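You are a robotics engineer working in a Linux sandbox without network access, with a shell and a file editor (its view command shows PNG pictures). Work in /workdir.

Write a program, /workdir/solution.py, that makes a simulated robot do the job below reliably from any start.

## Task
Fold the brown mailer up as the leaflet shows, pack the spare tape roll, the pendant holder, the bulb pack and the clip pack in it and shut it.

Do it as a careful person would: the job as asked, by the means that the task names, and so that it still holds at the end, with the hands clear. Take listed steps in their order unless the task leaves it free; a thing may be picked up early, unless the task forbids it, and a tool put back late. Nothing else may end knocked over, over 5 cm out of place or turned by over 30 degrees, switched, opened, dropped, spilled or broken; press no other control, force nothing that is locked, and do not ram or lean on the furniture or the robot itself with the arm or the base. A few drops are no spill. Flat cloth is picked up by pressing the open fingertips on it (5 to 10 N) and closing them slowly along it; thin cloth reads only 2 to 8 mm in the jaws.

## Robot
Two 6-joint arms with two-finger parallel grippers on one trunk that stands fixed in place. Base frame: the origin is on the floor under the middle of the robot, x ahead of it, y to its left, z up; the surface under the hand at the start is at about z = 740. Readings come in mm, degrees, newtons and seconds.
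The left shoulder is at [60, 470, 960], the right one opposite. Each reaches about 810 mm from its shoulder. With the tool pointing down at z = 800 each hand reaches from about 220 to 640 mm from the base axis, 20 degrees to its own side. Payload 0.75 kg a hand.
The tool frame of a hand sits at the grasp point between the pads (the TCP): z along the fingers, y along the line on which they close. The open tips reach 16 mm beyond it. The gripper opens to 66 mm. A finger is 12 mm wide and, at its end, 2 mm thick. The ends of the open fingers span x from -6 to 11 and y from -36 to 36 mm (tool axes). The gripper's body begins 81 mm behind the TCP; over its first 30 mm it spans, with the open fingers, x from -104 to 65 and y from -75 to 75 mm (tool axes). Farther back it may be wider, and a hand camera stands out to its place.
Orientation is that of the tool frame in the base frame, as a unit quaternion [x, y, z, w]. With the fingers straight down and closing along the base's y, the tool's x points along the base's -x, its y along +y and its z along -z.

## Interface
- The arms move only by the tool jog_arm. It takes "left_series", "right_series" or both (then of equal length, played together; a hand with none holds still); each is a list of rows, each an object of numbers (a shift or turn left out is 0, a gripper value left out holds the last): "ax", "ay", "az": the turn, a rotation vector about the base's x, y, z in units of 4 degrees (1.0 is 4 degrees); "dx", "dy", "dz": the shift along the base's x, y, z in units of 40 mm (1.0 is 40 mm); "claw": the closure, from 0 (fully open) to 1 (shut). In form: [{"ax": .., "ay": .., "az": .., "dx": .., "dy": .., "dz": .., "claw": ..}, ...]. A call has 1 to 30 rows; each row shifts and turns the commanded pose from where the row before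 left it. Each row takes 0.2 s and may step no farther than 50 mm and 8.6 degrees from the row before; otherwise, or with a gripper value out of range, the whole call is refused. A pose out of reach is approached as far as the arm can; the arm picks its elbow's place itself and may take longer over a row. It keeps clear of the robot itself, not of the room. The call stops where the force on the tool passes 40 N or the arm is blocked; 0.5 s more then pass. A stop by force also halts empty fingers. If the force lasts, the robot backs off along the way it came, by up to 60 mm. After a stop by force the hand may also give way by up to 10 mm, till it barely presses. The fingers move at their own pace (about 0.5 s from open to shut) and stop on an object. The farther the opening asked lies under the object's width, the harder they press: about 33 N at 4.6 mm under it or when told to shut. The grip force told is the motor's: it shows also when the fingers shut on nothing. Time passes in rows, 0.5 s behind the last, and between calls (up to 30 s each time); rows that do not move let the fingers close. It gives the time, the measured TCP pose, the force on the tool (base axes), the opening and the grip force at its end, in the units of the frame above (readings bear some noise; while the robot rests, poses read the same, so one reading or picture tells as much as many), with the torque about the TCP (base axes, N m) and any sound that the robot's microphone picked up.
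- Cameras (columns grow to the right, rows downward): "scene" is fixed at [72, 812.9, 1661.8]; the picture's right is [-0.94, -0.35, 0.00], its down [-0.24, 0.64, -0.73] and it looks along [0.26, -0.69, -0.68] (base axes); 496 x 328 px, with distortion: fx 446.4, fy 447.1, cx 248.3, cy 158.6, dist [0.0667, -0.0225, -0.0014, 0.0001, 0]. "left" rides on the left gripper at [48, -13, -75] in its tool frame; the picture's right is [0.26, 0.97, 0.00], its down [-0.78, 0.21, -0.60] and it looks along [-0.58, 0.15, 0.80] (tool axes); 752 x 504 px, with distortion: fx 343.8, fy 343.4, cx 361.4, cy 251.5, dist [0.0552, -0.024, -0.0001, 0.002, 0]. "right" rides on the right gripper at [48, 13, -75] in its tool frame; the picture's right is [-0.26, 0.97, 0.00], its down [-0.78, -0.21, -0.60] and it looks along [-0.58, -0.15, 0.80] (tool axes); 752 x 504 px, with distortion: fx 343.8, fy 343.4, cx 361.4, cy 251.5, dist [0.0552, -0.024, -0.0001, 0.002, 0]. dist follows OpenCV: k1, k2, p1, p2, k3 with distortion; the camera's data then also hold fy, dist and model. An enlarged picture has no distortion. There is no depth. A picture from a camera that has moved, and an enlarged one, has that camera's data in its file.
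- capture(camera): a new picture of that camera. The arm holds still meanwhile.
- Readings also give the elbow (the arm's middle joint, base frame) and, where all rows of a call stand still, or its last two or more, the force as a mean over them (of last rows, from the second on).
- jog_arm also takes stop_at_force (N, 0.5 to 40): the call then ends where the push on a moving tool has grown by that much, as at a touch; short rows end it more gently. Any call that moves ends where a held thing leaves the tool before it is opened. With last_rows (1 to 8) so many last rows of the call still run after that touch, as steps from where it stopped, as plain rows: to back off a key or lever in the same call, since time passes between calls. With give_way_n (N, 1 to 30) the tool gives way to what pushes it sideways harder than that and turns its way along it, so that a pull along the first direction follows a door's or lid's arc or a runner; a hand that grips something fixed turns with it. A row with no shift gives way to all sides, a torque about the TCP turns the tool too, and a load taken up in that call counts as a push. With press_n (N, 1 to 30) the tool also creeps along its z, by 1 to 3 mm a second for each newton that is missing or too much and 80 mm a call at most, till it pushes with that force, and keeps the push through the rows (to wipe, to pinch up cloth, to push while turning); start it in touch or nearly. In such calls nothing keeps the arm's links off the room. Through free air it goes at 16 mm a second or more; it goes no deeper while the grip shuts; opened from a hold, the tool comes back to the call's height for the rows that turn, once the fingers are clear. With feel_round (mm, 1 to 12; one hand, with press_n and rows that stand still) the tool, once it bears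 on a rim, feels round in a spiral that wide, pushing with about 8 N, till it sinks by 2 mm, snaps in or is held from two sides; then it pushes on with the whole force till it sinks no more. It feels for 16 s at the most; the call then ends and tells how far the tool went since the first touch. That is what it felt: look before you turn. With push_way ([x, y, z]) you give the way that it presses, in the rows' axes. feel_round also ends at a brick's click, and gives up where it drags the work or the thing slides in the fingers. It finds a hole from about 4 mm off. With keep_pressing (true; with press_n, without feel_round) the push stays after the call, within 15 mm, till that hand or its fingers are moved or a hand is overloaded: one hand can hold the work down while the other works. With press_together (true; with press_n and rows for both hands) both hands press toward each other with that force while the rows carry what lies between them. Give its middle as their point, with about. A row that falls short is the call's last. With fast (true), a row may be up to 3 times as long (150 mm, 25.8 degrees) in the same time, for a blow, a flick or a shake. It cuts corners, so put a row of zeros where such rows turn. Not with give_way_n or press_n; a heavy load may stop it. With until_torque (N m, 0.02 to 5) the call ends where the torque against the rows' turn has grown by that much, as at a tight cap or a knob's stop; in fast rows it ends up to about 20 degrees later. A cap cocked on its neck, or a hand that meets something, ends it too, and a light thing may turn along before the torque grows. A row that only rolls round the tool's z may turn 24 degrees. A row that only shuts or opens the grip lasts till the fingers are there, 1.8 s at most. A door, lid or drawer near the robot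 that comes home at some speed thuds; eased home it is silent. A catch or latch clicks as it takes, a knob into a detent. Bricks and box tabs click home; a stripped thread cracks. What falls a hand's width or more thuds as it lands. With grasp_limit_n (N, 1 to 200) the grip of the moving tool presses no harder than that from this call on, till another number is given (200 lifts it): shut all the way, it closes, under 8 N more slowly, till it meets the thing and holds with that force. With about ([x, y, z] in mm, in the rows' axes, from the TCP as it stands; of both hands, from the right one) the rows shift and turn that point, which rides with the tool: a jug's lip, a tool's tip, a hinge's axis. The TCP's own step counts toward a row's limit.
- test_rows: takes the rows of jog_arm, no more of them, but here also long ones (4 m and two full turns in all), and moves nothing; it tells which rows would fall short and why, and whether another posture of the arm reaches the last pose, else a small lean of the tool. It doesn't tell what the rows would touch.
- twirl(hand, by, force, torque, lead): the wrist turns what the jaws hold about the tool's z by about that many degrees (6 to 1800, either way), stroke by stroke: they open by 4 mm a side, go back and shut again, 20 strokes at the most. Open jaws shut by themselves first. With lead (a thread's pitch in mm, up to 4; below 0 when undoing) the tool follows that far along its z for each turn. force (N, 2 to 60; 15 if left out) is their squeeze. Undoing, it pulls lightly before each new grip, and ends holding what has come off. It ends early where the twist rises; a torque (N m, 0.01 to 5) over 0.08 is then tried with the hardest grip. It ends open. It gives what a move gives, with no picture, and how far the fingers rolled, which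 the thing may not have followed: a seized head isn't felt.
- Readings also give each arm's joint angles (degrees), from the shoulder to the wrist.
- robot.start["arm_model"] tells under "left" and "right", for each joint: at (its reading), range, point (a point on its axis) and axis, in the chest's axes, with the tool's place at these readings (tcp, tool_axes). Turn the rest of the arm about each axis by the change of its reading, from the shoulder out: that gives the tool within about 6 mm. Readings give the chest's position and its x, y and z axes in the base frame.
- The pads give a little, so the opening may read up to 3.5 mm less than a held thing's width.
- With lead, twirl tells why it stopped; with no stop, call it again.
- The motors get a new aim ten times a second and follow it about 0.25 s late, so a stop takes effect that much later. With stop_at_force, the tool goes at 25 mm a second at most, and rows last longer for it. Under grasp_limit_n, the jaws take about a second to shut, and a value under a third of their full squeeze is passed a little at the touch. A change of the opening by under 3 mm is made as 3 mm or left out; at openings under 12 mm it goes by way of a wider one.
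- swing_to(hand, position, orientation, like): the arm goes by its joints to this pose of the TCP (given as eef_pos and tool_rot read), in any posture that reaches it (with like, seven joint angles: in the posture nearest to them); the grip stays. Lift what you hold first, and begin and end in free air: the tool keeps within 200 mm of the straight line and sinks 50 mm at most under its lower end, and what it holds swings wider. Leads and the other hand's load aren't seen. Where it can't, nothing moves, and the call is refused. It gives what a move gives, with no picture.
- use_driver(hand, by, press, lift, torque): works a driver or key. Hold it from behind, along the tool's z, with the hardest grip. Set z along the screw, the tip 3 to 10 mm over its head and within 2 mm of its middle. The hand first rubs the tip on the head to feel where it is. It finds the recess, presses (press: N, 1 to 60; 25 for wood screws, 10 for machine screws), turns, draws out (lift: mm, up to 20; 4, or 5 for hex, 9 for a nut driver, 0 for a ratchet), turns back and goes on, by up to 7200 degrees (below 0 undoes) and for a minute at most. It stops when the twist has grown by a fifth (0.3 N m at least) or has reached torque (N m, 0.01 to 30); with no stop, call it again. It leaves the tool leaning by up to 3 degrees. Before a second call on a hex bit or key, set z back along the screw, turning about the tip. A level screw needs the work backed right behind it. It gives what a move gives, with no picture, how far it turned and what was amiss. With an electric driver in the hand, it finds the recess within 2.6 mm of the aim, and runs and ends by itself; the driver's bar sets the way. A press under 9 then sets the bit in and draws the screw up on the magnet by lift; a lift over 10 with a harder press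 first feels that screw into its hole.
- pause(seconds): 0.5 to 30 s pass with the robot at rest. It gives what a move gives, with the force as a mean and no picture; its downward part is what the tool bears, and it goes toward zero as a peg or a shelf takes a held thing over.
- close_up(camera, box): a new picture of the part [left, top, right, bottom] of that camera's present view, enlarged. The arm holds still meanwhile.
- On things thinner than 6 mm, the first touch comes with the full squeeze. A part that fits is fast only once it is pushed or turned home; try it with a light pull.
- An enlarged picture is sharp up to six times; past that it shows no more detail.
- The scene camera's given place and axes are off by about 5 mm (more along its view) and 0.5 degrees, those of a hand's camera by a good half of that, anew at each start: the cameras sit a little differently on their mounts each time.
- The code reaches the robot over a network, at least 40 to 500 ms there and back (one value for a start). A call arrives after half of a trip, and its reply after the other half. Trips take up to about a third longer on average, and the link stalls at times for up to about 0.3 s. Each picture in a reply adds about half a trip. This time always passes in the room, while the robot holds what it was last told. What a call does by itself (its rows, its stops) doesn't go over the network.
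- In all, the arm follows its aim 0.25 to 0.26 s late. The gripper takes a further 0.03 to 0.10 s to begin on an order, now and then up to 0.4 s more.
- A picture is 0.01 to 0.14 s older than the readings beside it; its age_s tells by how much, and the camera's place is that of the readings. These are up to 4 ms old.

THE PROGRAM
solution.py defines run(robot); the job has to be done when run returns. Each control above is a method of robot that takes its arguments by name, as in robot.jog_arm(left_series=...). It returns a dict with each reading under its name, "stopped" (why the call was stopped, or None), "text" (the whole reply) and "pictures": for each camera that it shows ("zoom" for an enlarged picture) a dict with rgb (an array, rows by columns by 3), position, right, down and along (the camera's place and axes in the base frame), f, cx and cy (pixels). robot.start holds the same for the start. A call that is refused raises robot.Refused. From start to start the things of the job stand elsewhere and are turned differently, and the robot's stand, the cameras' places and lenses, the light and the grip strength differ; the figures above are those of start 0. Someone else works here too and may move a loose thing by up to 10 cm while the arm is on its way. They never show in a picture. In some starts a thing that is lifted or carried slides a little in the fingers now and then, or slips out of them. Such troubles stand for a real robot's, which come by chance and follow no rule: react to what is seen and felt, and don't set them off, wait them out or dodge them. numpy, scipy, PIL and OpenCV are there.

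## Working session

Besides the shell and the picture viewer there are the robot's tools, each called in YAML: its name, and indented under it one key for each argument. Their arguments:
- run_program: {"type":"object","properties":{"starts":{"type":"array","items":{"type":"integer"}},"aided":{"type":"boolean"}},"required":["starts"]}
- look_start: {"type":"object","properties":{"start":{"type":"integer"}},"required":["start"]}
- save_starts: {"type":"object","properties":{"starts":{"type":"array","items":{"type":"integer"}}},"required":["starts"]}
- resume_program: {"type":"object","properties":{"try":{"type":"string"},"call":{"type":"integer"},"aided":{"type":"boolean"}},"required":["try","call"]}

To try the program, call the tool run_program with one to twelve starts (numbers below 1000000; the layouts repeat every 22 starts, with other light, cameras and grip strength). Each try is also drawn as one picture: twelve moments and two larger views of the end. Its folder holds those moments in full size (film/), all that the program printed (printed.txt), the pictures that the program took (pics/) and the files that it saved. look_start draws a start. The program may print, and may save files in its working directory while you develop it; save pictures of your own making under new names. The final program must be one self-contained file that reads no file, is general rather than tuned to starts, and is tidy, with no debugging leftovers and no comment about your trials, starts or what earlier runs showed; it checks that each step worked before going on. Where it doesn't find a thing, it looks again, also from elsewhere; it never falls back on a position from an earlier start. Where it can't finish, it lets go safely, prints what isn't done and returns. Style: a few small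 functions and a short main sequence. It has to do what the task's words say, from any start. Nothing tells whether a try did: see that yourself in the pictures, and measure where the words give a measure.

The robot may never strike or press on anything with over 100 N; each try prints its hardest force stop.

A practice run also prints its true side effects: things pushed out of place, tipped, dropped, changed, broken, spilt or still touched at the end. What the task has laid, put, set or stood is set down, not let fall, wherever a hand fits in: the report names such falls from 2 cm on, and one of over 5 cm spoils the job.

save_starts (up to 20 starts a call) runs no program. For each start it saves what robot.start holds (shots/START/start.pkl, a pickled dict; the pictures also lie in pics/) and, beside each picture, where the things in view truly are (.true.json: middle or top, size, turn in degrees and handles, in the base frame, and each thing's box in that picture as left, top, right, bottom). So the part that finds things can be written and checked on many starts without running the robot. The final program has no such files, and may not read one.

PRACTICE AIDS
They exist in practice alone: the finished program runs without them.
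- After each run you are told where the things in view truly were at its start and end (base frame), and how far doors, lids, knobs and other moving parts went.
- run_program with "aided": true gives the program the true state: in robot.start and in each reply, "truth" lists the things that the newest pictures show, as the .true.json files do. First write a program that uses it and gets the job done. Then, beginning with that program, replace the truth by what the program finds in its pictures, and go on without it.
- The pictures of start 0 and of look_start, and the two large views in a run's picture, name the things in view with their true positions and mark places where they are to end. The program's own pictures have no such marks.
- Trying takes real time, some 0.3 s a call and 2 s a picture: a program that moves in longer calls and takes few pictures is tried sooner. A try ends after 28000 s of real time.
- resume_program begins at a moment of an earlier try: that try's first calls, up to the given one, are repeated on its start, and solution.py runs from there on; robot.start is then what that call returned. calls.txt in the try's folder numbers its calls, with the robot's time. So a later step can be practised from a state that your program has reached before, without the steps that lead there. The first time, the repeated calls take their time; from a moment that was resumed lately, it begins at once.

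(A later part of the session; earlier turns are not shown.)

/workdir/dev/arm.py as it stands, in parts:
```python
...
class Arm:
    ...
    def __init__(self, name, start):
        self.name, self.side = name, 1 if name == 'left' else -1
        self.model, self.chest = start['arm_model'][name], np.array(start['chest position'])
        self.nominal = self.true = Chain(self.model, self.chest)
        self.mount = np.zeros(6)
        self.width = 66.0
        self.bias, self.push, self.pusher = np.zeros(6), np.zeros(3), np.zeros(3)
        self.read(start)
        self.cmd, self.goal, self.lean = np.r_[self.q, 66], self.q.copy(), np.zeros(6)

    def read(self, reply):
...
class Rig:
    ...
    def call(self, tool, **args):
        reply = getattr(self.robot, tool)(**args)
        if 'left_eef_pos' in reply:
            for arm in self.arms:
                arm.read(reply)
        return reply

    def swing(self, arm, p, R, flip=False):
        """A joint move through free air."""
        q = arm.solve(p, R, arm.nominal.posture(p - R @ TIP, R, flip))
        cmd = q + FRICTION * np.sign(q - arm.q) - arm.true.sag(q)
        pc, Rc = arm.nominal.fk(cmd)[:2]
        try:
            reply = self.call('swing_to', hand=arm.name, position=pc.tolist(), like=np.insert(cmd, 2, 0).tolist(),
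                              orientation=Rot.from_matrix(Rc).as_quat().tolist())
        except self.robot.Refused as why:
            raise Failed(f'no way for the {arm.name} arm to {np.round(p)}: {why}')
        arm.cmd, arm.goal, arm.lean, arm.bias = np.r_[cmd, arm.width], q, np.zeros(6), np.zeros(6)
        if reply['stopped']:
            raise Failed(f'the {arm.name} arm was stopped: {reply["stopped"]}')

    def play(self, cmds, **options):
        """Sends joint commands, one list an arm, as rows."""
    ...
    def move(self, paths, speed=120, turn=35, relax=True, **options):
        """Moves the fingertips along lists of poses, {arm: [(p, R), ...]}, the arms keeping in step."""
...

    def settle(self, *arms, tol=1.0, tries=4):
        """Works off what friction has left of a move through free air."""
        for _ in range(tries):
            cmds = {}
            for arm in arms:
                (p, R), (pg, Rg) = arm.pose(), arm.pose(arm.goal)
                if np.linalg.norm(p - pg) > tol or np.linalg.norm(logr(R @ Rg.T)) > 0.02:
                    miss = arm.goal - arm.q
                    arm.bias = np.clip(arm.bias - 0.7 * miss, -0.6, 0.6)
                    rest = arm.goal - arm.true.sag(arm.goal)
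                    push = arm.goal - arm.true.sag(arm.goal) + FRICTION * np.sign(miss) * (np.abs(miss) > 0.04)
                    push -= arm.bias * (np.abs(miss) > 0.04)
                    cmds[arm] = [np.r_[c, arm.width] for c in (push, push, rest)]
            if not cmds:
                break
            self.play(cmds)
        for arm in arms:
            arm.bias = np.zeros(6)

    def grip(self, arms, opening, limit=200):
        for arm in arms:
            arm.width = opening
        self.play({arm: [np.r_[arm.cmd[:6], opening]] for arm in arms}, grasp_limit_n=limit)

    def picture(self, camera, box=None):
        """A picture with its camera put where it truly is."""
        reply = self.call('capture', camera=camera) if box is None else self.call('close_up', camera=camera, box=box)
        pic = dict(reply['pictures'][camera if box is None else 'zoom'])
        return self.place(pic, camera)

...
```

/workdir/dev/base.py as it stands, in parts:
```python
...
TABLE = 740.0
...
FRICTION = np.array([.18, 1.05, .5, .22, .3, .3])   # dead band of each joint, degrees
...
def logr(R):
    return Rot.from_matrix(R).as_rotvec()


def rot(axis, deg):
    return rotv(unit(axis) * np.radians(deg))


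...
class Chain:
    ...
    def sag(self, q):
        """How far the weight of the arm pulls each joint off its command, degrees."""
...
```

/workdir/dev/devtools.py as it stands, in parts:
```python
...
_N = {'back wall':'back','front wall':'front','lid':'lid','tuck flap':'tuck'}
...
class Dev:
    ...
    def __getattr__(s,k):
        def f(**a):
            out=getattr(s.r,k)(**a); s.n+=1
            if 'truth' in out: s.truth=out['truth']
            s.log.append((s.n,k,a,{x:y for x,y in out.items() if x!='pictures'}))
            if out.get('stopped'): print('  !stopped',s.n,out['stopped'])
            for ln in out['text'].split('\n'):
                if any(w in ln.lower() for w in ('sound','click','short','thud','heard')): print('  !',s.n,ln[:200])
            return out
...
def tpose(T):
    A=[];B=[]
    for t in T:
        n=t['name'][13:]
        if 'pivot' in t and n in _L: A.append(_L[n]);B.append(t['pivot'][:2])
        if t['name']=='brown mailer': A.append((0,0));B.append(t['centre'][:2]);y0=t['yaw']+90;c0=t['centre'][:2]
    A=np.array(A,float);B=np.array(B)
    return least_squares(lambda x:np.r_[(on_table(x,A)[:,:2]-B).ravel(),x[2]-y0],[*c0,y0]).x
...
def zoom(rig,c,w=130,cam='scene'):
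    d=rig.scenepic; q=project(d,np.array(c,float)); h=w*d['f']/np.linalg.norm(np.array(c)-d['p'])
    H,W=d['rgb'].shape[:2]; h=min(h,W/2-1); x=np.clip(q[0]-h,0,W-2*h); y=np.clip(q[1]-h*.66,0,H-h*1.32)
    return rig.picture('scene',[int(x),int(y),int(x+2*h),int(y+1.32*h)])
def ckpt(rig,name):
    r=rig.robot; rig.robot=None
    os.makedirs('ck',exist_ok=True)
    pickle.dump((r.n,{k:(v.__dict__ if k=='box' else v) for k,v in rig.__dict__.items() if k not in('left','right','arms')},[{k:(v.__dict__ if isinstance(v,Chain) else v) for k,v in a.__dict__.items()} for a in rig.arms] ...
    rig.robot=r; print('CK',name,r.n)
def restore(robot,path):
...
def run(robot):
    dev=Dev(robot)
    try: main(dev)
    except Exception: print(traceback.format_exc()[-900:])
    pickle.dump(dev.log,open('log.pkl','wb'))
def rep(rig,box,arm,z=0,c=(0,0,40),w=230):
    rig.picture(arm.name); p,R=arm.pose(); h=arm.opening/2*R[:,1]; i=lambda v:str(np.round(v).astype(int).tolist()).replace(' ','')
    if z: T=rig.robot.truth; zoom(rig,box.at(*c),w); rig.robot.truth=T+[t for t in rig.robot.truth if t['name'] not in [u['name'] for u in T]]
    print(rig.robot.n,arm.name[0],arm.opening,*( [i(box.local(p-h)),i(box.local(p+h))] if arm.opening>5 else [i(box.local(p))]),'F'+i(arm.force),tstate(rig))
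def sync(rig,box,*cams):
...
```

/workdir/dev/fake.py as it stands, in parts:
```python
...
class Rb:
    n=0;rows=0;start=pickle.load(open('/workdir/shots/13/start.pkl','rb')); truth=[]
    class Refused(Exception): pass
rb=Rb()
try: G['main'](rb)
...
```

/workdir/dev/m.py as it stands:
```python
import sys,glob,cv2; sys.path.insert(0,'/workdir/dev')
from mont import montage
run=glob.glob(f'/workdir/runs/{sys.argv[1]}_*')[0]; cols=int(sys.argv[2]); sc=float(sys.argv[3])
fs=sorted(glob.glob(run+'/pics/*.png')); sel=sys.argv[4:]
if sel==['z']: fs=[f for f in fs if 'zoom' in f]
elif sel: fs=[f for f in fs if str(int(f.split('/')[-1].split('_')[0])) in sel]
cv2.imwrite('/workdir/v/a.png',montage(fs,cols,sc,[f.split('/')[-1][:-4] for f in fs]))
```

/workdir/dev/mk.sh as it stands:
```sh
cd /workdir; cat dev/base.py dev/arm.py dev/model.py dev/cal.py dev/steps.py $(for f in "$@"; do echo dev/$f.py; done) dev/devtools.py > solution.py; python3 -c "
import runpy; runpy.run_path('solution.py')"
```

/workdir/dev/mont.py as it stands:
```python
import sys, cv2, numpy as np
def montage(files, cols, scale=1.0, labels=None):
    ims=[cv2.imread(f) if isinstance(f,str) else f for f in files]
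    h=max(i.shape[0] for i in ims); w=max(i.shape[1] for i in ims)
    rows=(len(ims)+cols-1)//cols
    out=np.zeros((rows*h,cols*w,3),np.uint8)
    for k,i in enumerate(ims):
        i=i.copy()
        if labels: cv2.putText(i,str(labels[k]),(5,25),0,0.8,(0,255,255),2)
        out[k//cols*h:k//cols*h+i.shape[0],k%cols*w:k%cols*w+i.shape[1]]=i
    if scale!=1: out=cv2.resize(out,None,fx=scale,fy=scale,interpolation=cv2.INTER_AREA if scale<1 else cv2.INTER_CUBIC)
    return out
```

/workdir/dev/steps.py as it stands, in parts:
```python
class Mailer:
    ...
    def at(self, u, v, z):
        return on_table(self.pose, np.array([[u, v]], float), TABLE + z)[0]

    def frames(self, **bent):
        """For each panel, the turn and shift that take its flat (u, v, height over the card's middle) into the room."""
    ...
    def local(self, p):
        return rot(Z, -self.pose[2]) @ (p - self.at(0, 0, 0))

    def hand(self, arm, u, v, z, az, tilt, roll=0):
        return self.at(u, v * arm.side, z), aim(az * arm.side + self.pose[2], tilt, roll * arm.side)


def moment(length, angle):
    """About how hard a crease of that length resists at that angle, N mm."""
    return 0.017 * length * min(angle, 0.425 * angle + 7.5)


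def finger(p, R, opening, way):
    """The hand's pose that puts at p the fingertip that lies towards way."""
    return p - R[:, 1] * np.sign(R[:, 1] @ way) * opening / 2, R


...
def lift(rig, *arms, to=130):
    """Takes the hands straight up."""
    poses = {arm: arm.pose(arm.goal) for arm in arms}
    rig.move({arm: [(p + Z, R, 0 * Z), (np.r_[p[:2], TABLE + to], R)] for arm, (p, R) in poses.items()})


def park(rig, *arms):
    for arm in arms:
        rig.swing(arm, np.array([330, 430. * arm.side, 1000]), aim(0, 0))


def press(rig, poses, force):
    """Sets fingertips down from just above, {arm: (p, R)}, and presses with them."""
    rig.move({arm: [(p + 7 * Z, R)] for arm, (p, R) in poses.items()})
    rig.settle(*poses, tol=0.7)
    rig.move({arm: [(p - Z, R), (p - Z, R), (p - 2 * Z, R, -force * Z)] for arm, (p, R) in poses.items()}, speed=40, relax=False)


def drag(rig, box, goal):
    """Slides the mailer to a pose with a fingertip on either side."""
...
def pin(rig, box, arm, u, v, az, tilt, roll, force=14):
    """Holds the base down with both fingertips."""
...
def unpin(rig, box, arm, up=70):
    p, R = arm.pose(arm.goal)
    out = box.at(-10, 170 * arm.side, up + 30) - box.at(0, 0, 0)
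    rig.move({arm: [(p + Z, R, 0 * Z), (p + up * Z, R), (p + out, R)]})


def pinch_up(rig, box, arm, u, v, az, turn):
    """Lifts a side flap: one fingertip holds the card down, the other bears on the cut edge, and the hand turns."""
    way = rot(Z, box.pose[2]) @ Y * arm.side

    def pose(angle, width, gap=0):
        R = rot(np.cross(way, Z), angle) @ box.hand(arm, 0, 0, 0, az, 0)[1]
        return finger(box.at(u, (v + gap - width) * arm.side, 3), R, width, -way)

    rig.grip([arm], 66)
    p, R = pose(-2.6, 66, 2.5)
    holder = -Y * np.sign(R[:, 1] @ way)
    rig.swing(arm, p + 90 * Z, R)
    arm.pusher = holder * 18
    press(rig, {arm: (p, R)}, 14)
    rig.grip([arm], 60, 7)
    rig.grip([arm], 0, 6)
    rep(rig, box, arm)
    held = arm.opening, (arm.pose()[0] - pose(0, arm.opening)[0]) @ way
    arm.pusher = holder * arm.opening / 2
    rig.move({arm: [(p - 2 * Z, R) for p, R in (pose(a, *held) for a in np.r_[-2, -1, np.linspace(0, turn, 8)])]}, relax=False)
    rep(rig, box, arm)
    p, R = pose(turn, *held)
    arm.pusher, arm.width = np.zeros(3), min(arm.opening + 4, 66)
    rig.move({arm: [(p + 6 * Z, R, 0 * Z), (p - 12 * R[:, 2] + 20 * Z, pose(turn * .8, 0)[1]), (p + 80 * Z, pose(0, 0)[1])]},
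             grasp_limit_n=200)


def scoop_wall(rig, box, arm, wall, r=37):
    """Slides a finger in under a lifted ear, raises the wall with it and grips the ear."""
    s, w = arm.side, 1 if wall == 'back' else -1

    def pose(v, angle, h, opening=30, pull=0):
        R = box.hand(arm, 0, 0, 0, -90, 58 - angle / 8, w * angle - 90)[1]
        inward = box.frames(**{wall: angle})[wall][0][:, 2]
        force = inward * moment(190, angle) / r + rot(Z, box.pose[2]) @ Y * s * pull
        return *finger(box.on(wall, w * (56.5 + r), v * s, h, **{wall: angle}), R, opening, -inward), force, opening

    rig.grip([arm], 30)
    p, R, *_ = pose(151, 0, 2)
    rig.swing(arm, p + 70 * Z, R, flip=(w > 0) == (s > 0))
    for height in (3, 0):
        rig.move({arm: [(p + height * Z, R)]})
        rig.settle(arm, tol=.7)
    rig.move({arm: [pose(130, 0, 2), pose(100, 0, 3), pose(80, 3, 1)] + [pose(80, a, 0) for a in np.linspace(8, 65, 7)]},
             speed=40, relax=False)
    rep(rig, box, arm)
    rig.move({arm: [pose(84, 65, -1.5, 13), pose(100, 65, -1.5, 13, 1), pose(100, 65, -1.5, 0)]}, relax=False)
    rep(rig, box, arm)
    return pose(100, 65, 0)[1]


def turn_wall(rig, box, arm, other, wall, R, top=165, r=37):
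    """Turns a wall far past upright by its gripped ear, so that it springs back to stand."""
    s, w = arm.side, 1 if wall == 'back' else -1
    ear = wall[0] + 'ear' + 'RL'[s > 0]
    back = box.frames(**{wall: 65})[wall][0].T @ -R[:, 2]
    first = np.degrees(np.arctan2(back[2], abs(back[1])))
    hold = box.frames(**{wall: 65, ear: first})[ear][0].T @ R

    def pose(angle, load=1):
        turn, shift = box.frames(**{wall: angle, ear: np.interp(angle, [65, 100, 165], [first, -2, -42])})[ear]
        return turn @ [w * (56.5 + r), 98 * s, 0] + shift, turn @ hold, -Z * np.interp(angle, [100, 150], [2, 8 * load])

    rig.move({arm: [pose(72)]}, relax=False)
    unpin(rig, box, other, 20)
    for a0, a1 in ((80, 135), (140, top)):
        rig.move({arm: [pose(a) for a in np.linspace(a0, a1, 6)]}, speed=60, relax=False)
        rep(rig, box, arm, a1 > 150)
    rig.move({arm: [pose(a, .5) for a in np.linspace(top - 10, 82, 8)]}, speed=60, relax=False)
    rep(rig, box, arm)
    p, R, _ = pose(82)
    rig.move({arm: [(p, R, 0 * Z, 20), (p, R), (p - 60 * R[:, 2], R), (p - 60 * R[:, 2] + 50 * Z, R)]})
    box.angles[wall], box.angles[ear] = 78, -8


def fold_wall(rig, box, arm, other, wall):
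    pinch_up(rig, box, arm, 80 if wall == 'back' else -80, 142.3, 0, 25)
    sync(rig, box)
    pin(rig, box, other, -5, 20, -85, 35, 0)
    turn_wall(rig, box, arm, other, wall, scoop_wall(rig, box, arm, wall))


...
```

View /workdir/v/a.png

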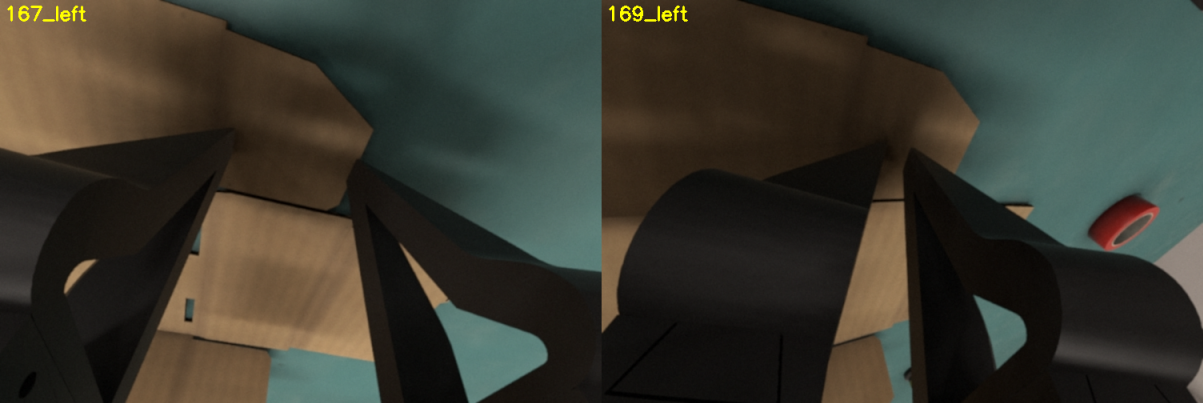

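```bash
cd /workdir && python3 - <<'EOF'
s=open('dev/arm.py').read()
old=s[s.index("    def settle("):s.index("    def grip(")]
new='''    def settle(self, *arms, tol=1.0, tries=4):
        """Works off what friction has left of a move through free air."""
        lead = {(arm, way): 0.8 * FRICTION for arm in arms for way in (1, -1)}
        for _ in range(tries):
            cmds, ways = {}, {}
            for arm in arms:
                (p, R), (pg, Rg) = arm.pose(), arm.pose(arm.goal)
                if np.linalg.norm(p - pg) > tol or np.linalg.norm(logr(R @ Rg.T)) > 0.012:
                    ways[arm] = np.sign(arm.goal - arm.q) * (np.abs(arm.goal - arm.q) > 0.05)
                    rest = arm.goal - arm.true.sag(arm.goal)
                    push = rest + ways[arm] * np.where(ways[arm] > 0, lead[arm, 1], lead[arm, -1])
                    cmds[arm] = [np.r_[c, arm.width] for c in (push, push, rest)]
            if not cmds:
                break
            self.play(cmds)
            for (arm, way), value in lead.items():
                value += 0.8 * way * (arm.goal - arm.q) * (ways.get(arm, 0) == way)

'''
s=s.replace(old,new).replace("self.bias, self.push, self.pusher = np.zeros(6), np.zeros(3), np.zeros(3)","self.push, self.pusher = np.zeros(3), np.zeros(3)")
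s=s.replace("arm.cmd, arm.goal, arm.lean, arm.bias = np.r_[cmd, arm.width], q, np.zeros(6), np.zeros(6)","arm.cmd, arm.goal, arm.lean = np.r_[cmd, arm.width], q, np.zeros(6)")
open('dev/arm.py','w').write(s)
EOF
cat > dev/exp12.py <<'EOF'
def tips(arm,box):
    p,R=arm.pose(); h=arm.opening/2*R[:,1]*np.sign(R[1,1])*arm.side
    a,b=box.local(p-h),box.local(p+h); return f'A{abs(a[1]):.1f},{a[2]:.1f} B{abs(b[1]):.1f},{b[2]:.1f}'
def pinch_test(rig, box, arm, u, v, az, turn, name, first=-2.3):
    way = rot(Z, box.pose[2]) @ Y * arm.side
    def pose(angle, width, gap=0):
        R = rot(np.cross(way, Z), angle) @ box.hand(arm, 0, 0, 0, az, 0)[1]
        return finger(box.at(u, (v + gap - width) * arm.side, 3), R, width, -way)
    rig.grip([arm], 66)
    p, R = pose(first, 66, 5.5)
    holder = -Y * np.sign(R[:, 1] @ way)
    rig.swing(arm, p + 60 * Z, R)
    arm.pusher = holder * 25; n0=rig.robot.n
    press(rig, {arm: (p, R)}, 12)
    L=lambda: (lambda o: f"F{o[arm.name+'_force'][2]:.0f} T{o[arm.name+'_wrist_torque'][0]*arm.side:.1f} g{o[arm.name+'_grasp_force']:.0f} ")(rig.robot.log[-1][3])+tips(arm,box)
    out=[name,rig.robot.n-n0,L()]
    rig.grip([arm], 52, 7); out+=['|',L()]
    p,R=arm.pose(); A=p+R@holder*arm.opening/2; A[2]=TABLE+1
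    arm.pusher = holder * arm.opening / 2; w=arm.opening
    P=lambda a,w: finger(A,pose(a,0)[1],w,-way)
    rig.move({arm: [P(a,w) for a in np.linspace(first,-1,6)]}, relax=False); out+=['|',L()]
    rig.move({arm: [P(a,arm.opening) for a in np.linspace(0,turn,5)]}, relax=False)
    rig.picture(arm.name); out+=['|',arm.opening,[round(t['now']) for t in rig.robot.truth if 'now' in t and _N[t['name'][13:]]==name]]
    print(*out)
    rig.move({arm: [P(a,arm.opening) for a in np.linspace(turn,0,3)]}, relax=False)
    arm.pusher, arm.width = np.zeros(3), 66; p,R=P(0,60)
    rig.move({arm: [(p + 8 * Z, R, 0 * Z), (p + 60 * Z, R)]}, grasp_limit_n=200)
def main(robot):
    rig=restore(robot,'/workdir/runs/024_start13/ck_drag.pkl'); box=rig.box
    L,R=rig.arms
    for a,b in((L,R),(R,L)):
        park(rig,b); n='RL'[a.side>0]
        for first in(-2.3,-2.8):
            for u,v,az,name in((80,142.3,0,'bear'),(-80,142.3,0,'fear'),(0,215.4,0,'inner')):
                T={}
                for cam in ('scene',a.name): rig.picture(cam); T.update({t['name']:t for t in rig.robot.truth})
                box.pose=tpose(list(T.values()))
                pinch_test(rig,box,a,u,v,az,11,name+n,first)
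EOF
sh dev/mk.sh exp12
```

```text
(no output)
```

resume_program:
  try: "024_start13"
  call: 48
  aided: true

```text
start 13: the program ran to its end; ended at 344 s after 188 calls; force stops 0; side effects: none; picture: runs/038_start13/film.png
truly, at the start (base frame, mm): brown mailer middle [342.0, -2.0, 741.0], turned -79.0 degrees; spare tape roll middle [335.0, 346.0, 748.0], turned 62.0 degrees; brown mailer inside top [346.0, -1.0, 743.0], turned -79.0 degrees; pendant holder middle [542.0, 233.0, 756.0], turned -69.0 degrees; bulb pack middle [413.0, -310.0, 755.0], turned -80.0 degrees; clip pack middle [509.0, -315.0, 751.0], turned -84.0 degrees; brown mailer right outer wall middle [366.0, -122.0, 741.0], turned to -0.0 degrees (shut 90.0, open 0.0); brown mailer right front ear middle [282.0, -131.0, 741.0], turned to -0.0 degrees (shut 90.0, open 0.0); brown mailer right wall top middle [372.0, -154.0, 741.0], turned to 0.0 degrees (shut 90.0, open 0.0); brown mailer right inner wall middle [378.0, -185.0, 741.0], turned to 0.0 degrees (shut 90.0, open 0.0); brown mailer right back ear middle [447.0, -98.0, 741.0], turned to 0.0 degrees (shut 90.0, open 0.0); brown mailer front wall middle [259.0, -18.0, 741.0], turned to 0.0 degrees (shut 90.0, open 0.0); brown mailer back wall middle [427.0, 14.0, 741.0], turned to -0.0 degrees (shut 90.0, open 0.0); brown mailer right lid wing middle [529.0, -71.0, 741.0], turned to 0.0 degrees (shut 90.0, open 0.0); brown mailer left front ear middle [238.0, 95.0, 741.0], turned to -0.0 degrees (shut 90.0, open 0.0); brown mailer left outer wall middle [319.0, 118.0, 741.0], turned to -0.0 degrees (shut 90.0, open 0.0)
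truly, at the end (base frame, mm): brown mailer middle [352.0, -3.0, 742.0], turned -86.0 degrees; spare tape roll middle [335.0, 346.0, 748.0], turned 62.0 degrees; pendant holder middle [542.0, 233.0, 756.0], turned -69.0 degrees; bulb pack middle [413.0, -310.0, 755.0], turned -80.0 degrees; clip pack middle [509.0, -315.0, 751.0], turned -84.0 degrees; brown mailer right inner wall middle [364.0, -189.0, 742.0], turned to 0.9 degrees (shut 90.0, open 0.0); brown mailer right wall top middle [362.0, -158.0, 742.0], turned to 0.1 degrees (shut 90.0, open 0.0); brown mailer right outer wall middle [360.0, -125.0, 742.0], turned to -0.0 degrees (shut 90.0, open 0.0); brown mailer right back ear middle [443.0, -112.0, 744.0], turned to 5.7 degrees (shut 90.0, open 0.0); brown mailer right front ear middle [275.0, -123.0, 744.0], turned to 6.0 degrees (shut 90.0, open 0.0); brown mailer right lid wing middle [529.0, -95.0, 742.0], turned to 0.0 degrees (shut 90.0, open 0.0); brown mailer back wall middle [437.0, 3.0, 742.0], turned to -0.0 degrees (shut 90.0, open 0.0); brown mailer front wall middle [267.0, -9.0, 742.0], turned to 0.0 degrees (shut 90.0, open 0.0); brown mailer lid middle [521.0, 8.0, 742.0], turned to 0.0 degrees (shut 90.0, open 0.0); brown mailer tuck flap middle [601.0, 13.0, 742.0], turned to -0.0 degrees (shut 90.0, open 0.0); brown mailer left outer wall middle [344.0, 119.0, 742.0], turned to 0.0 degrees (shut 90.0, open 0.0)
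truly, parts that move: brown mailer right outer wall turns from 90 (shut) to 0 (open) degrees: -0 at the start, -0.1 to -0 on the way, -0 at the end; brown mailer right front ear turns from 90 (shut) to 0 (open) degrees: -0 at the start, -0 to 19.2 on the way, 6 at the end; brown mailer right wall top turns from 90 (shut) to 0 (open) degrees: 0 at the start, 0 to 7.2 on the way, 0.1 at the end; brown mailer right inner wall turns from 90 (shut) to 0 (open) degrees: 0 at the start, 0 to 9.4 on the way, 0.9 at the end; brown mailer right back ear turns from 90 (shut) to 0 (open) degrees: 0 at the start, 0 to 18.3 on the way, 5.7 at the end; brown mailer front wall turns from 90 (shut) to 0 (open) degrees: 0 at the start, 0 to 0 on the way, 0 at the end; brown mailer back wall turns from 90 (shut) to 0 (open) degrees: -0 at the start, -0 to -0 on the way, -0 at the end; brown mailer right lid wing turns from 90 (shut) to 0 (open) degrees: 0 at the start, 0 to 0 on the way, 0 at the end
bearL 6 F19 T-0.6 g0 A81.4,2.5 B147.3,0.2 | F16 T-0.5 g8 A83.0,2.5 B142.8,0.2 | F12 T-0.6 g7 A82.9,2.5 B142.8,1.9 | 59.3 [15]
fearL 6 F19 T-0.8 g0 A81.8,2.2 B147.7,-0.3 | F18 T-0.6 g5 A83.3,2.2 B143.9,-0.2 | F14 T-0.6 g5 A83.4,2.2 B144.0,1.1 | 59.9 [16]
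innerL 6 F23 T-1.0 g0 A155.1,2.1 B220.4,-0.6 | F18 T-0.7 g6 A156.2,2.1 B215.0,-0.4 | F14 T-0.7 g6 A156.0,2.2 B214.9,1.2 | 58.5 [10]
bearL 6 F16 T0.1 g0 A82.7,2.5 B147.6,-0.4 | F14 T-0.5 g7 A84.5,2.5 B143.5,-0.3 | F12 T-0.6 g7 A84.4,2.4 B143.5,1.6 | 58.3 [17]
fearL 5 F19 T0.5 g0 A81.2,2.5 B146.3,-0.7 | F16 T-0.3 g4 A84.2,2.0 B146.0,-0.8 | F12 T-0.7 g6 A84.6,2.3 B143.7,1.3 | 58.3 [18]
innerL 2 F23 T0.8 g0 A155.0,2.2 B220.7,-0.9 | F20 T-0.0 g5 A156.1,2.0 B220.6,-0.9 | F13 T-0.7 g7 A157.8,2.2 B216.3,1.2 | 58.1 [10]
bearR 6 F17 T-0.6 g1 A83.3,2.3 B149.2,-0.0 | F14 T-0.4 g6 A84.7,2.4 B145.8,0.2 | F13 T-0.6 g7 A87.2,2.4 B147.1,2.3 | 59.3 [15]
fearR 6 F20 T-0.6 g0 A80.8,3.2 B146.6,0.5 | F20 T-0.2 g5 A81.8,3.3 B145.0,0.5 | F14 T-0.7 g7 A82.0,3.1 B144.5,2.3 | 61.8 [16]
innerR 5 F18 T-0.2 g0 A154.0,2.5 B219.4,-0.2 | F15 T-0.5 g7 A154.6,2.6 B216.1,-0.2 | F14 T-0.6 g7 A154.5,2.7 B216.1,2.2 | 61.2 [7]
bearR 6 F14 T-0.3 g0 A81.6,2.3 B146.9,-0.5 | F16 T-0.2 g6 A82.1,2.2 B145.2,-0.5 | F14 T-0.6 g5 A82.7,2.2 B145.2,1.9 | 61.8 [18]
fearR 6 F24 T0.9 g0 A81.9,3.4 B147.3,0.3 | F21 T-0.3 g5 A83.6,3.2 B146.5,0.4 | F16 T-0.7 g5 A84.6,3.3 B145.0,2.6 | 59.7 [19]
innerR 6 F17 T0.5 g0 A154.6,2.7 B220.0,-0.3 | F19 T0.0 g5 A157.5,2.6 B219.9,-0.1 | F14 T-0.6 g7 A158.6,2.6 B219.0,1.8 | 59.5 [9]
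```

```bash
cd /workdir && python3 - <<'EOF'
s=open('dev/steps.py').read()
old=s[s.index("def pinch_up("):s.index("def scoop_wall(")]
new='''def pinch_up(rig, box, arm, u, v, az, turn):
    """Lifts a side flap: one fingertip holds the card down, the other bears on the cut edge, and the hand turns."""
    way = rot(Z, box.pose[2]) @ Y * arm.side
    leaning = lambda angle: rot(np.cross(way, Z), angle) @ box.hand(arm, 0, 0, 0, az, 0)[1]
    p, R = finger(box.at(u, (v + 5.5 - 66) * arm.side, 3), leaning(-2.5), 66, -way)
    holder = -Y * np.sign(R[:, 1] @ way)
    rig.grip([arm], 66)
    rig.swing(arm, p + 100 * Z, R)
    arm.pusher = holder * 25
    press(rig, {arm: (p, R)}, 12)
    rig.grip([arm], 52, 7)
    (p, R), arm.pusher = arm.pose(), holder * 30
    pivot = np.r_[(p + R @ holder * arm.opening / 2)[:2], TABLE + 1]
    pose = lambda angle: finger(pivot, leaning(angle), 60, -way)
    rig.move({arm: [pose(a) for a in np.r_[np.linspace(-2.5, -1, 6), np.linspace(0, turn, 8)]]}, relax=False)
    rep(rig, box, arm)
    p, R = pose(turn)
    arm.pusher, arm.width = np.zeros(3), 66
    rig.move({arm: [(p + 6 * Z, R, 0 * Z), (p - 12 * R[:, 2] + 20 * Z, leaning(turn * .8)), (p + 80 * Z, leaning(0))]},
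             grasp_limit_n=200)


'''
s=s.replace(old,new)
open('dev/steps.py','w').write(s)
s=open('dev/devtools.py').read()
s=s.replace("except Exception: print(traceback.format_exc()[-900:])","except Exception: print([f'{f.name}:{f.lineno}' for f in traceback.extract_tb(sys.exc_info()[2])][1:],traceback.format_exc().splitlines()[-1][:150])")
s=s.replace("print('  !stopped',s.n,out['stopped'])","print('  !stopped',s.n,out['stopped'][:90])")
open('dev/devtools.py','w').write(s)
EOF
sh dev/mk.sh exp11; python3 dev/fake.py
```

```text
dry ok, rows 321
  main:636/drag:517 lfinger-bearL-2
  main:637/fold_wall:611 lcam-bearL-5
  main:640/fold_ear:627 ldummy-wingL-9 rdummy-wingR-9
```

resume_program:
  try: "035_start13"
  call: 105
  aided: true

```text
start 13: the program ran to its end; ended at 336 s after 119 calls; force stops 0; side effects: none; picture: runs/039_start13/film.png
truly, at the start (base frame, mm): brown mailer middle [342.0, -2.0, 741.0], turned -79.0 degrees; spare tape roll middle [335.0, 346.0, 748.0], turned 62.0 degrees; brown mailer inside top [346.0, -1.0, 743.0], turned -79.0 degrees; pendant holder middle [542.0, 233.0, 756.0], turned -69.0 degrees; bulb pack middle [413.0, -310.0, 755.0], turned -80.0 degrees; clip pack middle [509.0, -315.0, 751.0], turned -84.0 degrees; brown mailer right outer wall middle [366.0, -122.0, 741.0], turned to -0.0 degrees (shut 90.0, open 0.0); brown mailer right front ear middle [282.0, -131.0, 741.0], turned to -0.0 degrees (shut 90.0, open 0.0); brown mailer right wall top middle [372.0, -154.0, 741.0], turned to 0.0 degrees (shut 90.0, open 0.0); brown mailer right inner wall middle [378.0, -185.0, 741.0], turned to 0.0 degrees (shut 90.0, open 0.0); brown mailer right back ear middle [447.0, -98.0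, 741.0], turned to 0.0 degrees (shut 90.0, open 0.0); brown mailer front wall middle [259.0, -18.0, 741.0], turned to 0.0 degrees (shut 90.0, open 0.0); brown mailer back wall middle [427.0, 14.0, 741.0], turned to -0.0 degrees (shut 90.0, open 0.0); brown mailer right lid wing middle [529.0, -71.0, 741.0], turned to 0.0 degrees (shut 90.0, open 0.0); brown mailer left front ear middle [238.0, 95.0, 741.0], turned to -0.0 degrees (shut 90.0, open 0.0); brown mailer left outer wall middle [319.0, 118.0, 741.0], turned to -0.0 degrees (shut 90.0, open 0.0)
truly, at the end (base frame, mm): brown mailer middle [363.0, -1.0, 741.0], turned -95.0 degrees; spare tape roll middle [335.0, 346.0, 748.0], turned 62.0 degrees; brown mailer inside top [366.0, -1.0, 743.0], turned -95.0 degrees; bulb pack middle [411.0, -310.0, 755.0], turned -77.0 degrees; clip pack middle [509.0, -315.0, 751.0], turned -84.0 degrees; brown mailer left inner wall middle [378.0, 185.0, 743.0], turned to 0.4 degrees (shut 90.0, open 0.0); brown mailer left wall top middle [375.0, 153.0, 742.0], turned to 1.1 degrees (shut 90.0, open 0.0); brown mailer left front ear middle [326.0, 100.0, 776.0], turned to 71.3 degrees (shut 90.0, open 0.0); brown mailer left outer wall middle [373.0, 121.0, 742.0], turned to 0.3 degrees (shut 90.0, open 0.0); brown mailer left back ear middle [418.0, 95.0, 776.0], turned to 65.8 degrees (shut 90.0, open 0.0); brown mailer left lid wing middle [474.0, 93.0, 845.0], turned to -1.0 degrees (shut 90.0, open 0.0); brown mailer front wall middle [296.0, 5.0, 768.0], turned to 68.7 degrees (shut 90.0, open 0.0); brown mailer lid middle [465.0, -9.0, 844.0], turned to 0.3 degrees (shut 90.0, open 0.0); brown mailer back wall middle [431.0, -7.0, 768.0], turned to 65.6 degrees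 (shut 90.0, open 0.0); brown mailer tuck flap middle [498.0, -12.0, 918.0], turned to -0.0 degrees (shut 90.0, open 0.0); brown mailer right back ear middle [401.0, -103.0, 776.0], turned to 68.7 degrees (shut 90.0, open 0.0)
truly, parts that move: brown mailer right outer wall turns from 90 (shut) to 0 (open) degrees: -0 at the start, -0 to 0.1 on the way, 0 at the end; brown mailer right front ear turns from 90 (shut) to 0 (open) degrees: -0 at the start, -25.9 to 140.7 on the way, 71.2 at the end; brown mailer right wall top turns from 90 (shut) to 0 (open) degrees: 0 at the start, 0 to 0.1 on the way, 0 at the end; brown mailer right inner wall turns from 90 (shut) to 0 (open) degrees: 0 at the start, 0 to 0 on the way, 0 at the end; brown mailer right back ear turns from 90 (shut) to 0 (open) degrees: 0 at the start, -6.6 to 136.2 on the way, 68.7 at the end; brown mailer front wall turns from 90 (shut) to 0 (open) degrees: 0 at the start, 0 to 149.4 on the way, 68.7 at the end; brown mailer back wall turns from 90 (shut) to 0 (open) degrees: -0 at the start, -0 to 73.4 on the way, 65.6 at the end; brown mailer right lid wing turns from 90 (shut) to 0 (open) degrees: 0 at the start, 0 to 0 on the way, 0 at the end
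109 sync [361.5   5.9   7.9] 0 back=73 bearR=-7
123 sync [374.7   0.    1.6] 0 bearL=-6 bearR=-7
135 l 59.1 [-80,82,3] [-80,136,27] F[-3,10,18] M[375, 2, 742] y2 t0 back=73 bearL=-6 fearL=33
139 sync [375.7   0.7   2.3] 0 back=73 bearL=-6 fearL=11
155 l 31.2 [-34,80,38] [-63,87,29] F[-4,5,-8] M[381, -4, 741] y1 t0 back=73 bearL=-6 bearR=-7 fearL=19 front=66
157 l 2.3 [-60,100,36] F[6,-11,-5] M[376, 2, 741] y-3 t0 back=73 bearL=-6 bearR=-7 fearL=8 front=68
161 l 2.3 [-33,100,28] F[-3,1,9] M[377, 11, 741] y6 t0 bearL=-6 bearR=-7 fearL=-26 front=137
164 l 3.6 [-25,98,24] F[-12,6,24] M[383, 10, 741] y7 t0 bearL=-6 fearL=-46 fearR=-24 front=149
166 l 1.9 [-62,99,39] F[3,-2,-1] M[359, -2, 746] y-4 t2 bearL=-6 bearR=-7 front=87 outerL=2
171 sync [361.  -2.  -5.] 0 back=73 bearL=-6 bearR=-7 fearR=-12 front=81
CK front 171
184 l 0.0 [33,66,32] F[-5,4,4] M[361, -2, 741] y-5 t0 back=69 bearL=131 fearL=-12 fearR=-12 front=81
190 l 0.0 [-33,61,29] F[-3,5,3] M[361, -3, 741] y-5 t0 back=65 bearL=66 bearR=-7 fearL=141 fearR=-12 front=71
197 sync [360.7  -3.3  -4.7] 0 back=65 bearR=-7 fearL=71 fearR=-12 front=71
CK earsleft 197
210 r 0.0 [38,-66,36] F[-3,-5,4] M[361, -3, 741] y-5 t0 back=66 bearL=66 bearR=136 fearL=71 front=71
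216 r 0.0 [-39,-63,32] F[-3,-3,3] M[362, 0, 741] y-5 t0 back=66 bearL=66 bearR=69 fearL=71 fearR=141 front=69
223 sync [362.5  -1.   -4.8] 0 back=66 bearL=66 bearR=69 fearL=71 fearR=71 front=69
CK earsright 223
```

```bash
cd /workdir
ls runs/039*/pics | grep png | tr '\n' ' '; python3 dev/m.py 039 2 1 z
```

```text
134_scene.png 136_scene.png 137_left.png 138_right.png 152_scene.png 153_left.png 154_right.png 168_left.png 170_scene.png 171_left.png 172_right.png 190_left.png 192_left.png 197_left.png 199_left.png 200_zoom.png 202_left.png 205_scene.png 206_left.png 207_right.png 221_left.png 228_left.png 234_scene.png 235_left.png 236_right.png 250_right.png 257_right.png 262_scene.png 263_left.png 264_right.png 265_zoom.png 
```

View /workdir/v/a.png

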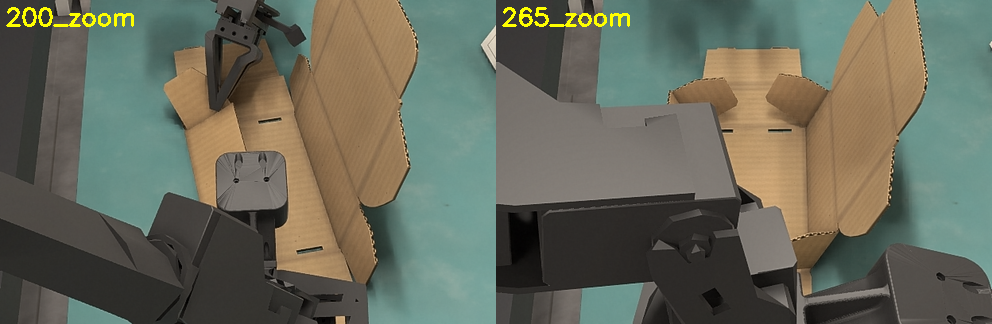

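```bash
cd /workdir && cat > dev/exp13.py <<'EOF'
def main(robot):
    rig=restore(robot,'/workdir/runs/039_start13/ck_front.pkl'); box=rig.box
    L,R=rig.arms
    pin(rig,box,R,0,175,-90,30,0,10)
    rig.grip([L],0)
    def pose(a,f=1,h=-3,r=45):
        T,t=box.frames(front=a)['front']
        return T@[-56.5-r,30,h]+t, box.hand(L,0,0,0,0,0,0)[1], T[:,2]*f
    p,Rr,_=pose(70,0,-10); rig.swing(L,p+70*Z,Rr)
    rig.move({L:[pose(70,0,-10)]+[pose(a,moment(190,a)/45*min(1,(a-80)/50)) for a in np.linspace(80,150,8)]},speed=60,relax=False); rep(rig,box,L)
    for a,f in((160,5),(170,7),(176,10)):
        rig.move({L:[pose(a,f)]*3},speed=40,relax=False); rep(rig,box,L)
    zoom(rig,box.at(-20,0,20),130)
    rig.move({L:[pose(a,0) for a in np.linspace(165,80,8)]+[pose(70,0,-10)]},speed=60); lift(rig,L); rep(rig,box,L)
    rig.move({L:[pose(70,0,-10)]+[pose(a,moment(190,a)/45*min(1,(a-80)/50)) for a in np.linspace(80,150,8)]+[pose(176,10)]},speed=60,relax=False); rep(rig,box,L)
    rig.call('pause',seconds=30); rep(rig,box,L)
    rig.move({L:[pose(a,0) for a in np.linspace(165,80,8)]+[pose(70,0,-10)]},speed=60); lift(rig,L); rep(rig,box,L)
    rig.call('pause',seconds=30); rep(rig,box,L)
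EOF
sh dev/mk.sh exp13; python3 dev/fake.py
```

```text
['main:647', 'call:202'] AttributeError: 'Rb' object has no attribute 'pause'
dry ok, rows 70
  main:643/move:245 ldummy-lid-3
  main:646/move:245 ldummy-lid-3
```

resume_program:
  try: "039_start13"
  call: 171
  aided: true

```text
start 13: the program ran to its end; ended at 345 s after 31 calls; force stops 0; side effects: spares right inner is still touched; picture: runs/040_start13/film.png
truly, at the start (base frame, mm): brown mailer middle [342.0, -2.0, 741.0], turned -79.0 degrees; spare tape roll middle [335.0, 346.0, 748.0], turned 62.0 degrees; brown mailer inside top [346.0, -1.0, 743.0], turned -79.0 degrees; pendant holder middle [542.0, 233.0, 756.0], turned -69.0 degrees; bulb pack middle [413.0, -310.0, 755.0], turned -80.0 degrees; clip pack middle [509.0, -315.0, 751.0], turned -84.0 degrees; brown mailer right outer wall middle [366.0, -122.0, 741.0], turned to -0.0 degrees (shut 90.0, open 0.0); brown mailer right front ear middle [282.0, -131.0, 741.0], turned to -0.0 degrees (shut 90.0, open 0.0); brown mailer right wall top middle [372.0, -154.0, 741.0], turned to 0.0 degrees (shut 90.0, open 0.0); brown mailer right inner wall middle [378.0, -185.0, 741.0], turned to 0.0 degrees (shut 90.0, open 0.0); brown mailer right back ear middle [447.0, -98.0, 741.0], turned to 0.0 degrees (shut 90.0, open 0.0); brown mailer front wall middle [259.0, -18.0, 741.0], turned to 0.0 degrees (shut 90.0, open 0.0); brown mailer back wall middle [427.0, 14.0, 741.0], turned to -0.0 degrees (shut 90.0, open 0.0); brown mailer right lid wing middle [529.0, -71.0, 741.0], turned to 0.0 degrees (shut 90.0, open 0.0); brown mailer left front ear middle [238.0, 95.0, 741.0], turned to -0.0 degrees (shut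 90.0, open 0.0); brown mailer left outer wall middle [319.0, 118.0, 741.0], turned to -0.0 degrees (shut 90.0, open 0.0)
truly, at the end (base frame, mm): brown mailer middle [362.0, -2.0, 742.0], turned -95.0 degrees; spare tape roll middle [335.0, 346.0, 748.0], turned 62.0 degrees; brown mailer inside top [366.0, -2.0, 743.0], turned -95.0 degrees; bulb pack middle [413.0, -310.0, 755.0], turned -80.0 degrees; clip pack middle [509.0, -315.0, 751.0], turned -84.0 degrees; brown mailer right inner wall middle [345.0, -188.0, 741.0], turned to 0.3 degrees (shut 90.0, open 0.0); brown mailer right wall top middle [348.0, -156.0, 741.0], turned to -0.3 degrees (shut 90.0, open 0.0); brown mailer right outer wall middle [351.0, -124.0, 742.0], turned to -0.0 degrees (shut 90.0, open 0.0); brown mailer right back ear middle [421.0, -122.0, 766.0], turned to -6.6 degrees (shut 90.0, open 0.0); brown mailer right front ear middle [283.0, -103.0, 771.0], turned to -45.3 degrees (shut 90.0, open 0.0); brown mailer front wall middle [310.0, 3.0, 770.0], turned to 98.1 degrees (shut 90.0, open 0.0); brown mailer left front ear middle [301.0, 111.0, 771.0], turned to -45.3 degrees (shut 90.0, open 0.0); brown mailer right lid wing middle [450.0, -113.0, 848.0], turned to 0.0 degrees (shut 90.0, open 0.0); brown mailer lid middle [459.0, -11.0, 847.0], turned to 0.4 degrees (shut 90.0, open 0.0); brown mailer back wall middle [429.0, -8.0, 769.0], turned to 68.6 degrees (shut 90.0, open 0.0); brown mailer left outer wall middle [372.0, 120.0, 742.0], turned to 0.4 degrees (shut 90.0, open 0.0)
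truly, parts that move: brown mailer right outer wall turns from 90 (shut) to 0 (open) degrees: -0 at the start, -0 to 0.1 on the way, -0 at the end; brown mailer right front ear turns from 90 (shut) to 0 (open) degrees: -0 at the start, -78.8 to 0.7 on the way, -45.3 at the end; brown mailer right wall top turns from 90 (shut) to 0 (open) degrees: 0 at the start, -0.3 to 0.1 on the way, -0.3 at the end; brown mailer right inner wall turns from 90 (shut) to 0 (open) degrees: 0 at the start, 0 to 0.3 on the way, 0.3 at the end; brown mailer right back ear turns from 90 (shut) to 0 (open) degrees: 0 at the start, -6.6 to 0 on the way, -6.6 at the end; brown mailer front wall turns from 90 (shut) to 0 (open) degrees: 0 at the start, 0 to 163.6 on the way, 98.1 at the end; brown mailer back wall turns from 90 (shut) to 0 (open) degrees: -0 at the start, -0 to 73.4 on the way, 68.6 at the end; brown mailer right lid wing turns from 90 (shut) to 0 (open) degrees: 0 at the start, 0 to 0 on the way, 0 at the end
183 l 0.0 [-1,40,35] F[-11,14,14] M[364, -2, 741] y-6 t0 back=73 bearL=-6 bearR=-7 fearL=-18 fearR=-18 front=146
185 l 0.0 [2,39,32] F[-8,15,17] M[365, -2, 741] y-6 t0 back=72 bearL=-6 bearR=-7 fearL=-31 fearR=-30 front=150
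187 l 0.0 [4,40,28] F[-6,15,23] M[365, -2, 741] y-6 t0 back=71 bearL=-6 bearR=-7 fearL=-44 fearR=-43 front=154
189 l 0.0 [7,39,22] F[-1,13,21] M[365, -2, 741] y-6 t0 back=69 bearL=-6 bearR=-7 fearL=-70 fearR=-70 front=161
193 l 0.0 [-81,29,129] F[0,0,-1] M[362, -2, 742] y-5 t0 back=69 bearR=-7 fearL=-35 fearR=-35 front=92
195 l 0.0 [2,40,26] F[-9,22,29] M[363, -2, 741] y-5 t0 back=69 bearL=-6 bearR=-7 fearL=-50 fearR=-50 front=157
197 l 0.0 [5,40,19] F[-4,15,26] M[363, -2, 741] y-6 t0 back=69 bearL=-6 bearR=-7 fearL=-79 fearR=-79 front=164
200 l 0.0 [-81,29,129] F[0,0,-1] M[362, -2, 742] y-5 t0 bearR=-7 fearL=-45 fearR=-45 front=98
202 l 0.0 [-81,29,131] F[1,-1,0] M[362, -2, 742] y-5 t0 back=69 bearR=-7 fearL=-45 fearR=-45 front=98
```

```bash
cd /workdir
python3 - <<'EOF'
s=open('dev/steps.py').read()
old=s[s.index("def turn_wall("):s.index("def fold_wall(")]
new='''def turn_wall(rig, box, arm, other, wall, R, top=166, r=37):
    """Turns a wall far past upright by its gripped ear, so that it springs back to stand."""
    s, w = arm.side, 1 if wall == 'back' else -1
    ear = wall[0] + 'ear' + 'RL'[s > 0]
    back = box.frames(**{wall: 65})[wall][0].T @ -R[:, 2]
    first = np.degrees(np.arctan2(back[2], abs(back[1])))
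    hold = box.frames(**{wall: 65, ear: first})[ear][0].T @ R

    def pose(angle, load=1):
        bent = np.interp(angle, [65, 100, 135, 150, 162], [first, -2, -20, -48, -72])
        turn, shift = box.frames(**{wall: angle, ear: bent})[ear]
        return turn @ [w * (56.5 + r), 98 * s, 0] + shift, turn @ hold, -Z * np.interp(angle, [100, 140, 160], [2, 5 * load, 12 * load])

    rig.move({arm: [pose(72)]}, relax=False)
    unpin(rig, box, other, 20)
    rig.move({arm: [pose(a) for a in np.r_[80:140:10, 140:top + 1:2]]}, speed=60, relax=False)
    rep(rig, box, arm)
    rig.call('pause', seconds=20)
    rep(rig, box, arm)
    rig.move({arm: [pose(a, .3) for a in np.linspace(top - 6, 98, 10)]}, speed=60, relax=False)
    rep(rig, box, arm)
    p, R, _ = pose(98)
    rig.move({arm: [(p, R, 0 * Z, 40), (p, R), (p - 60 * R[:, 2], R), (p - 60 * R[:, 2] + 50 * Z, R)]})
    box.angles[wall], box.angles[ear] = 88, -30


'''
s=s.replace(old,new)
open('dev/steps.py','w').write(s)
s=open('dev/fake.py').read()
s=s.replace("    class Refused(Exception): pass","    class Refused(Exception): pass\n    def pause(s,**k): return {}")
open('dev/fake.py','w').write(s)
EOF
cat > dev/exp14.py <<'EOF'
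def main(robot):
    rig=restore(robot,'/workdir/runs/024_start13/ck_drag.pkl'); box=rig.box
    L,R=rig.arms
    fold_wall(rig,box,L,R,'back'); park(rig,L); sync(rig,box); ckpt(rig,'back')
    drag(rig,box,np.array([380,0,0])); sync(rig,box); park(rig,R)
    fold_wall(rig,box,L,R,'front'); park(rig,L); sync(rig,box); ckpt(rig,'front')
    zoom(rig,box.at(0,0,40),230)
EOF
sh dev/mk.sh exp14; python3 dev/fake.py
```

```text
['main:637', 'fold_wall:613', 'turn_wall:598', 'move:240', 'line:158', 'solve:147'] sol.Failed: the left hand cannot reach [375.  94. 762.] [  50.   31.  110. -173.  -13.   58.]
dry ok, rows 83
```

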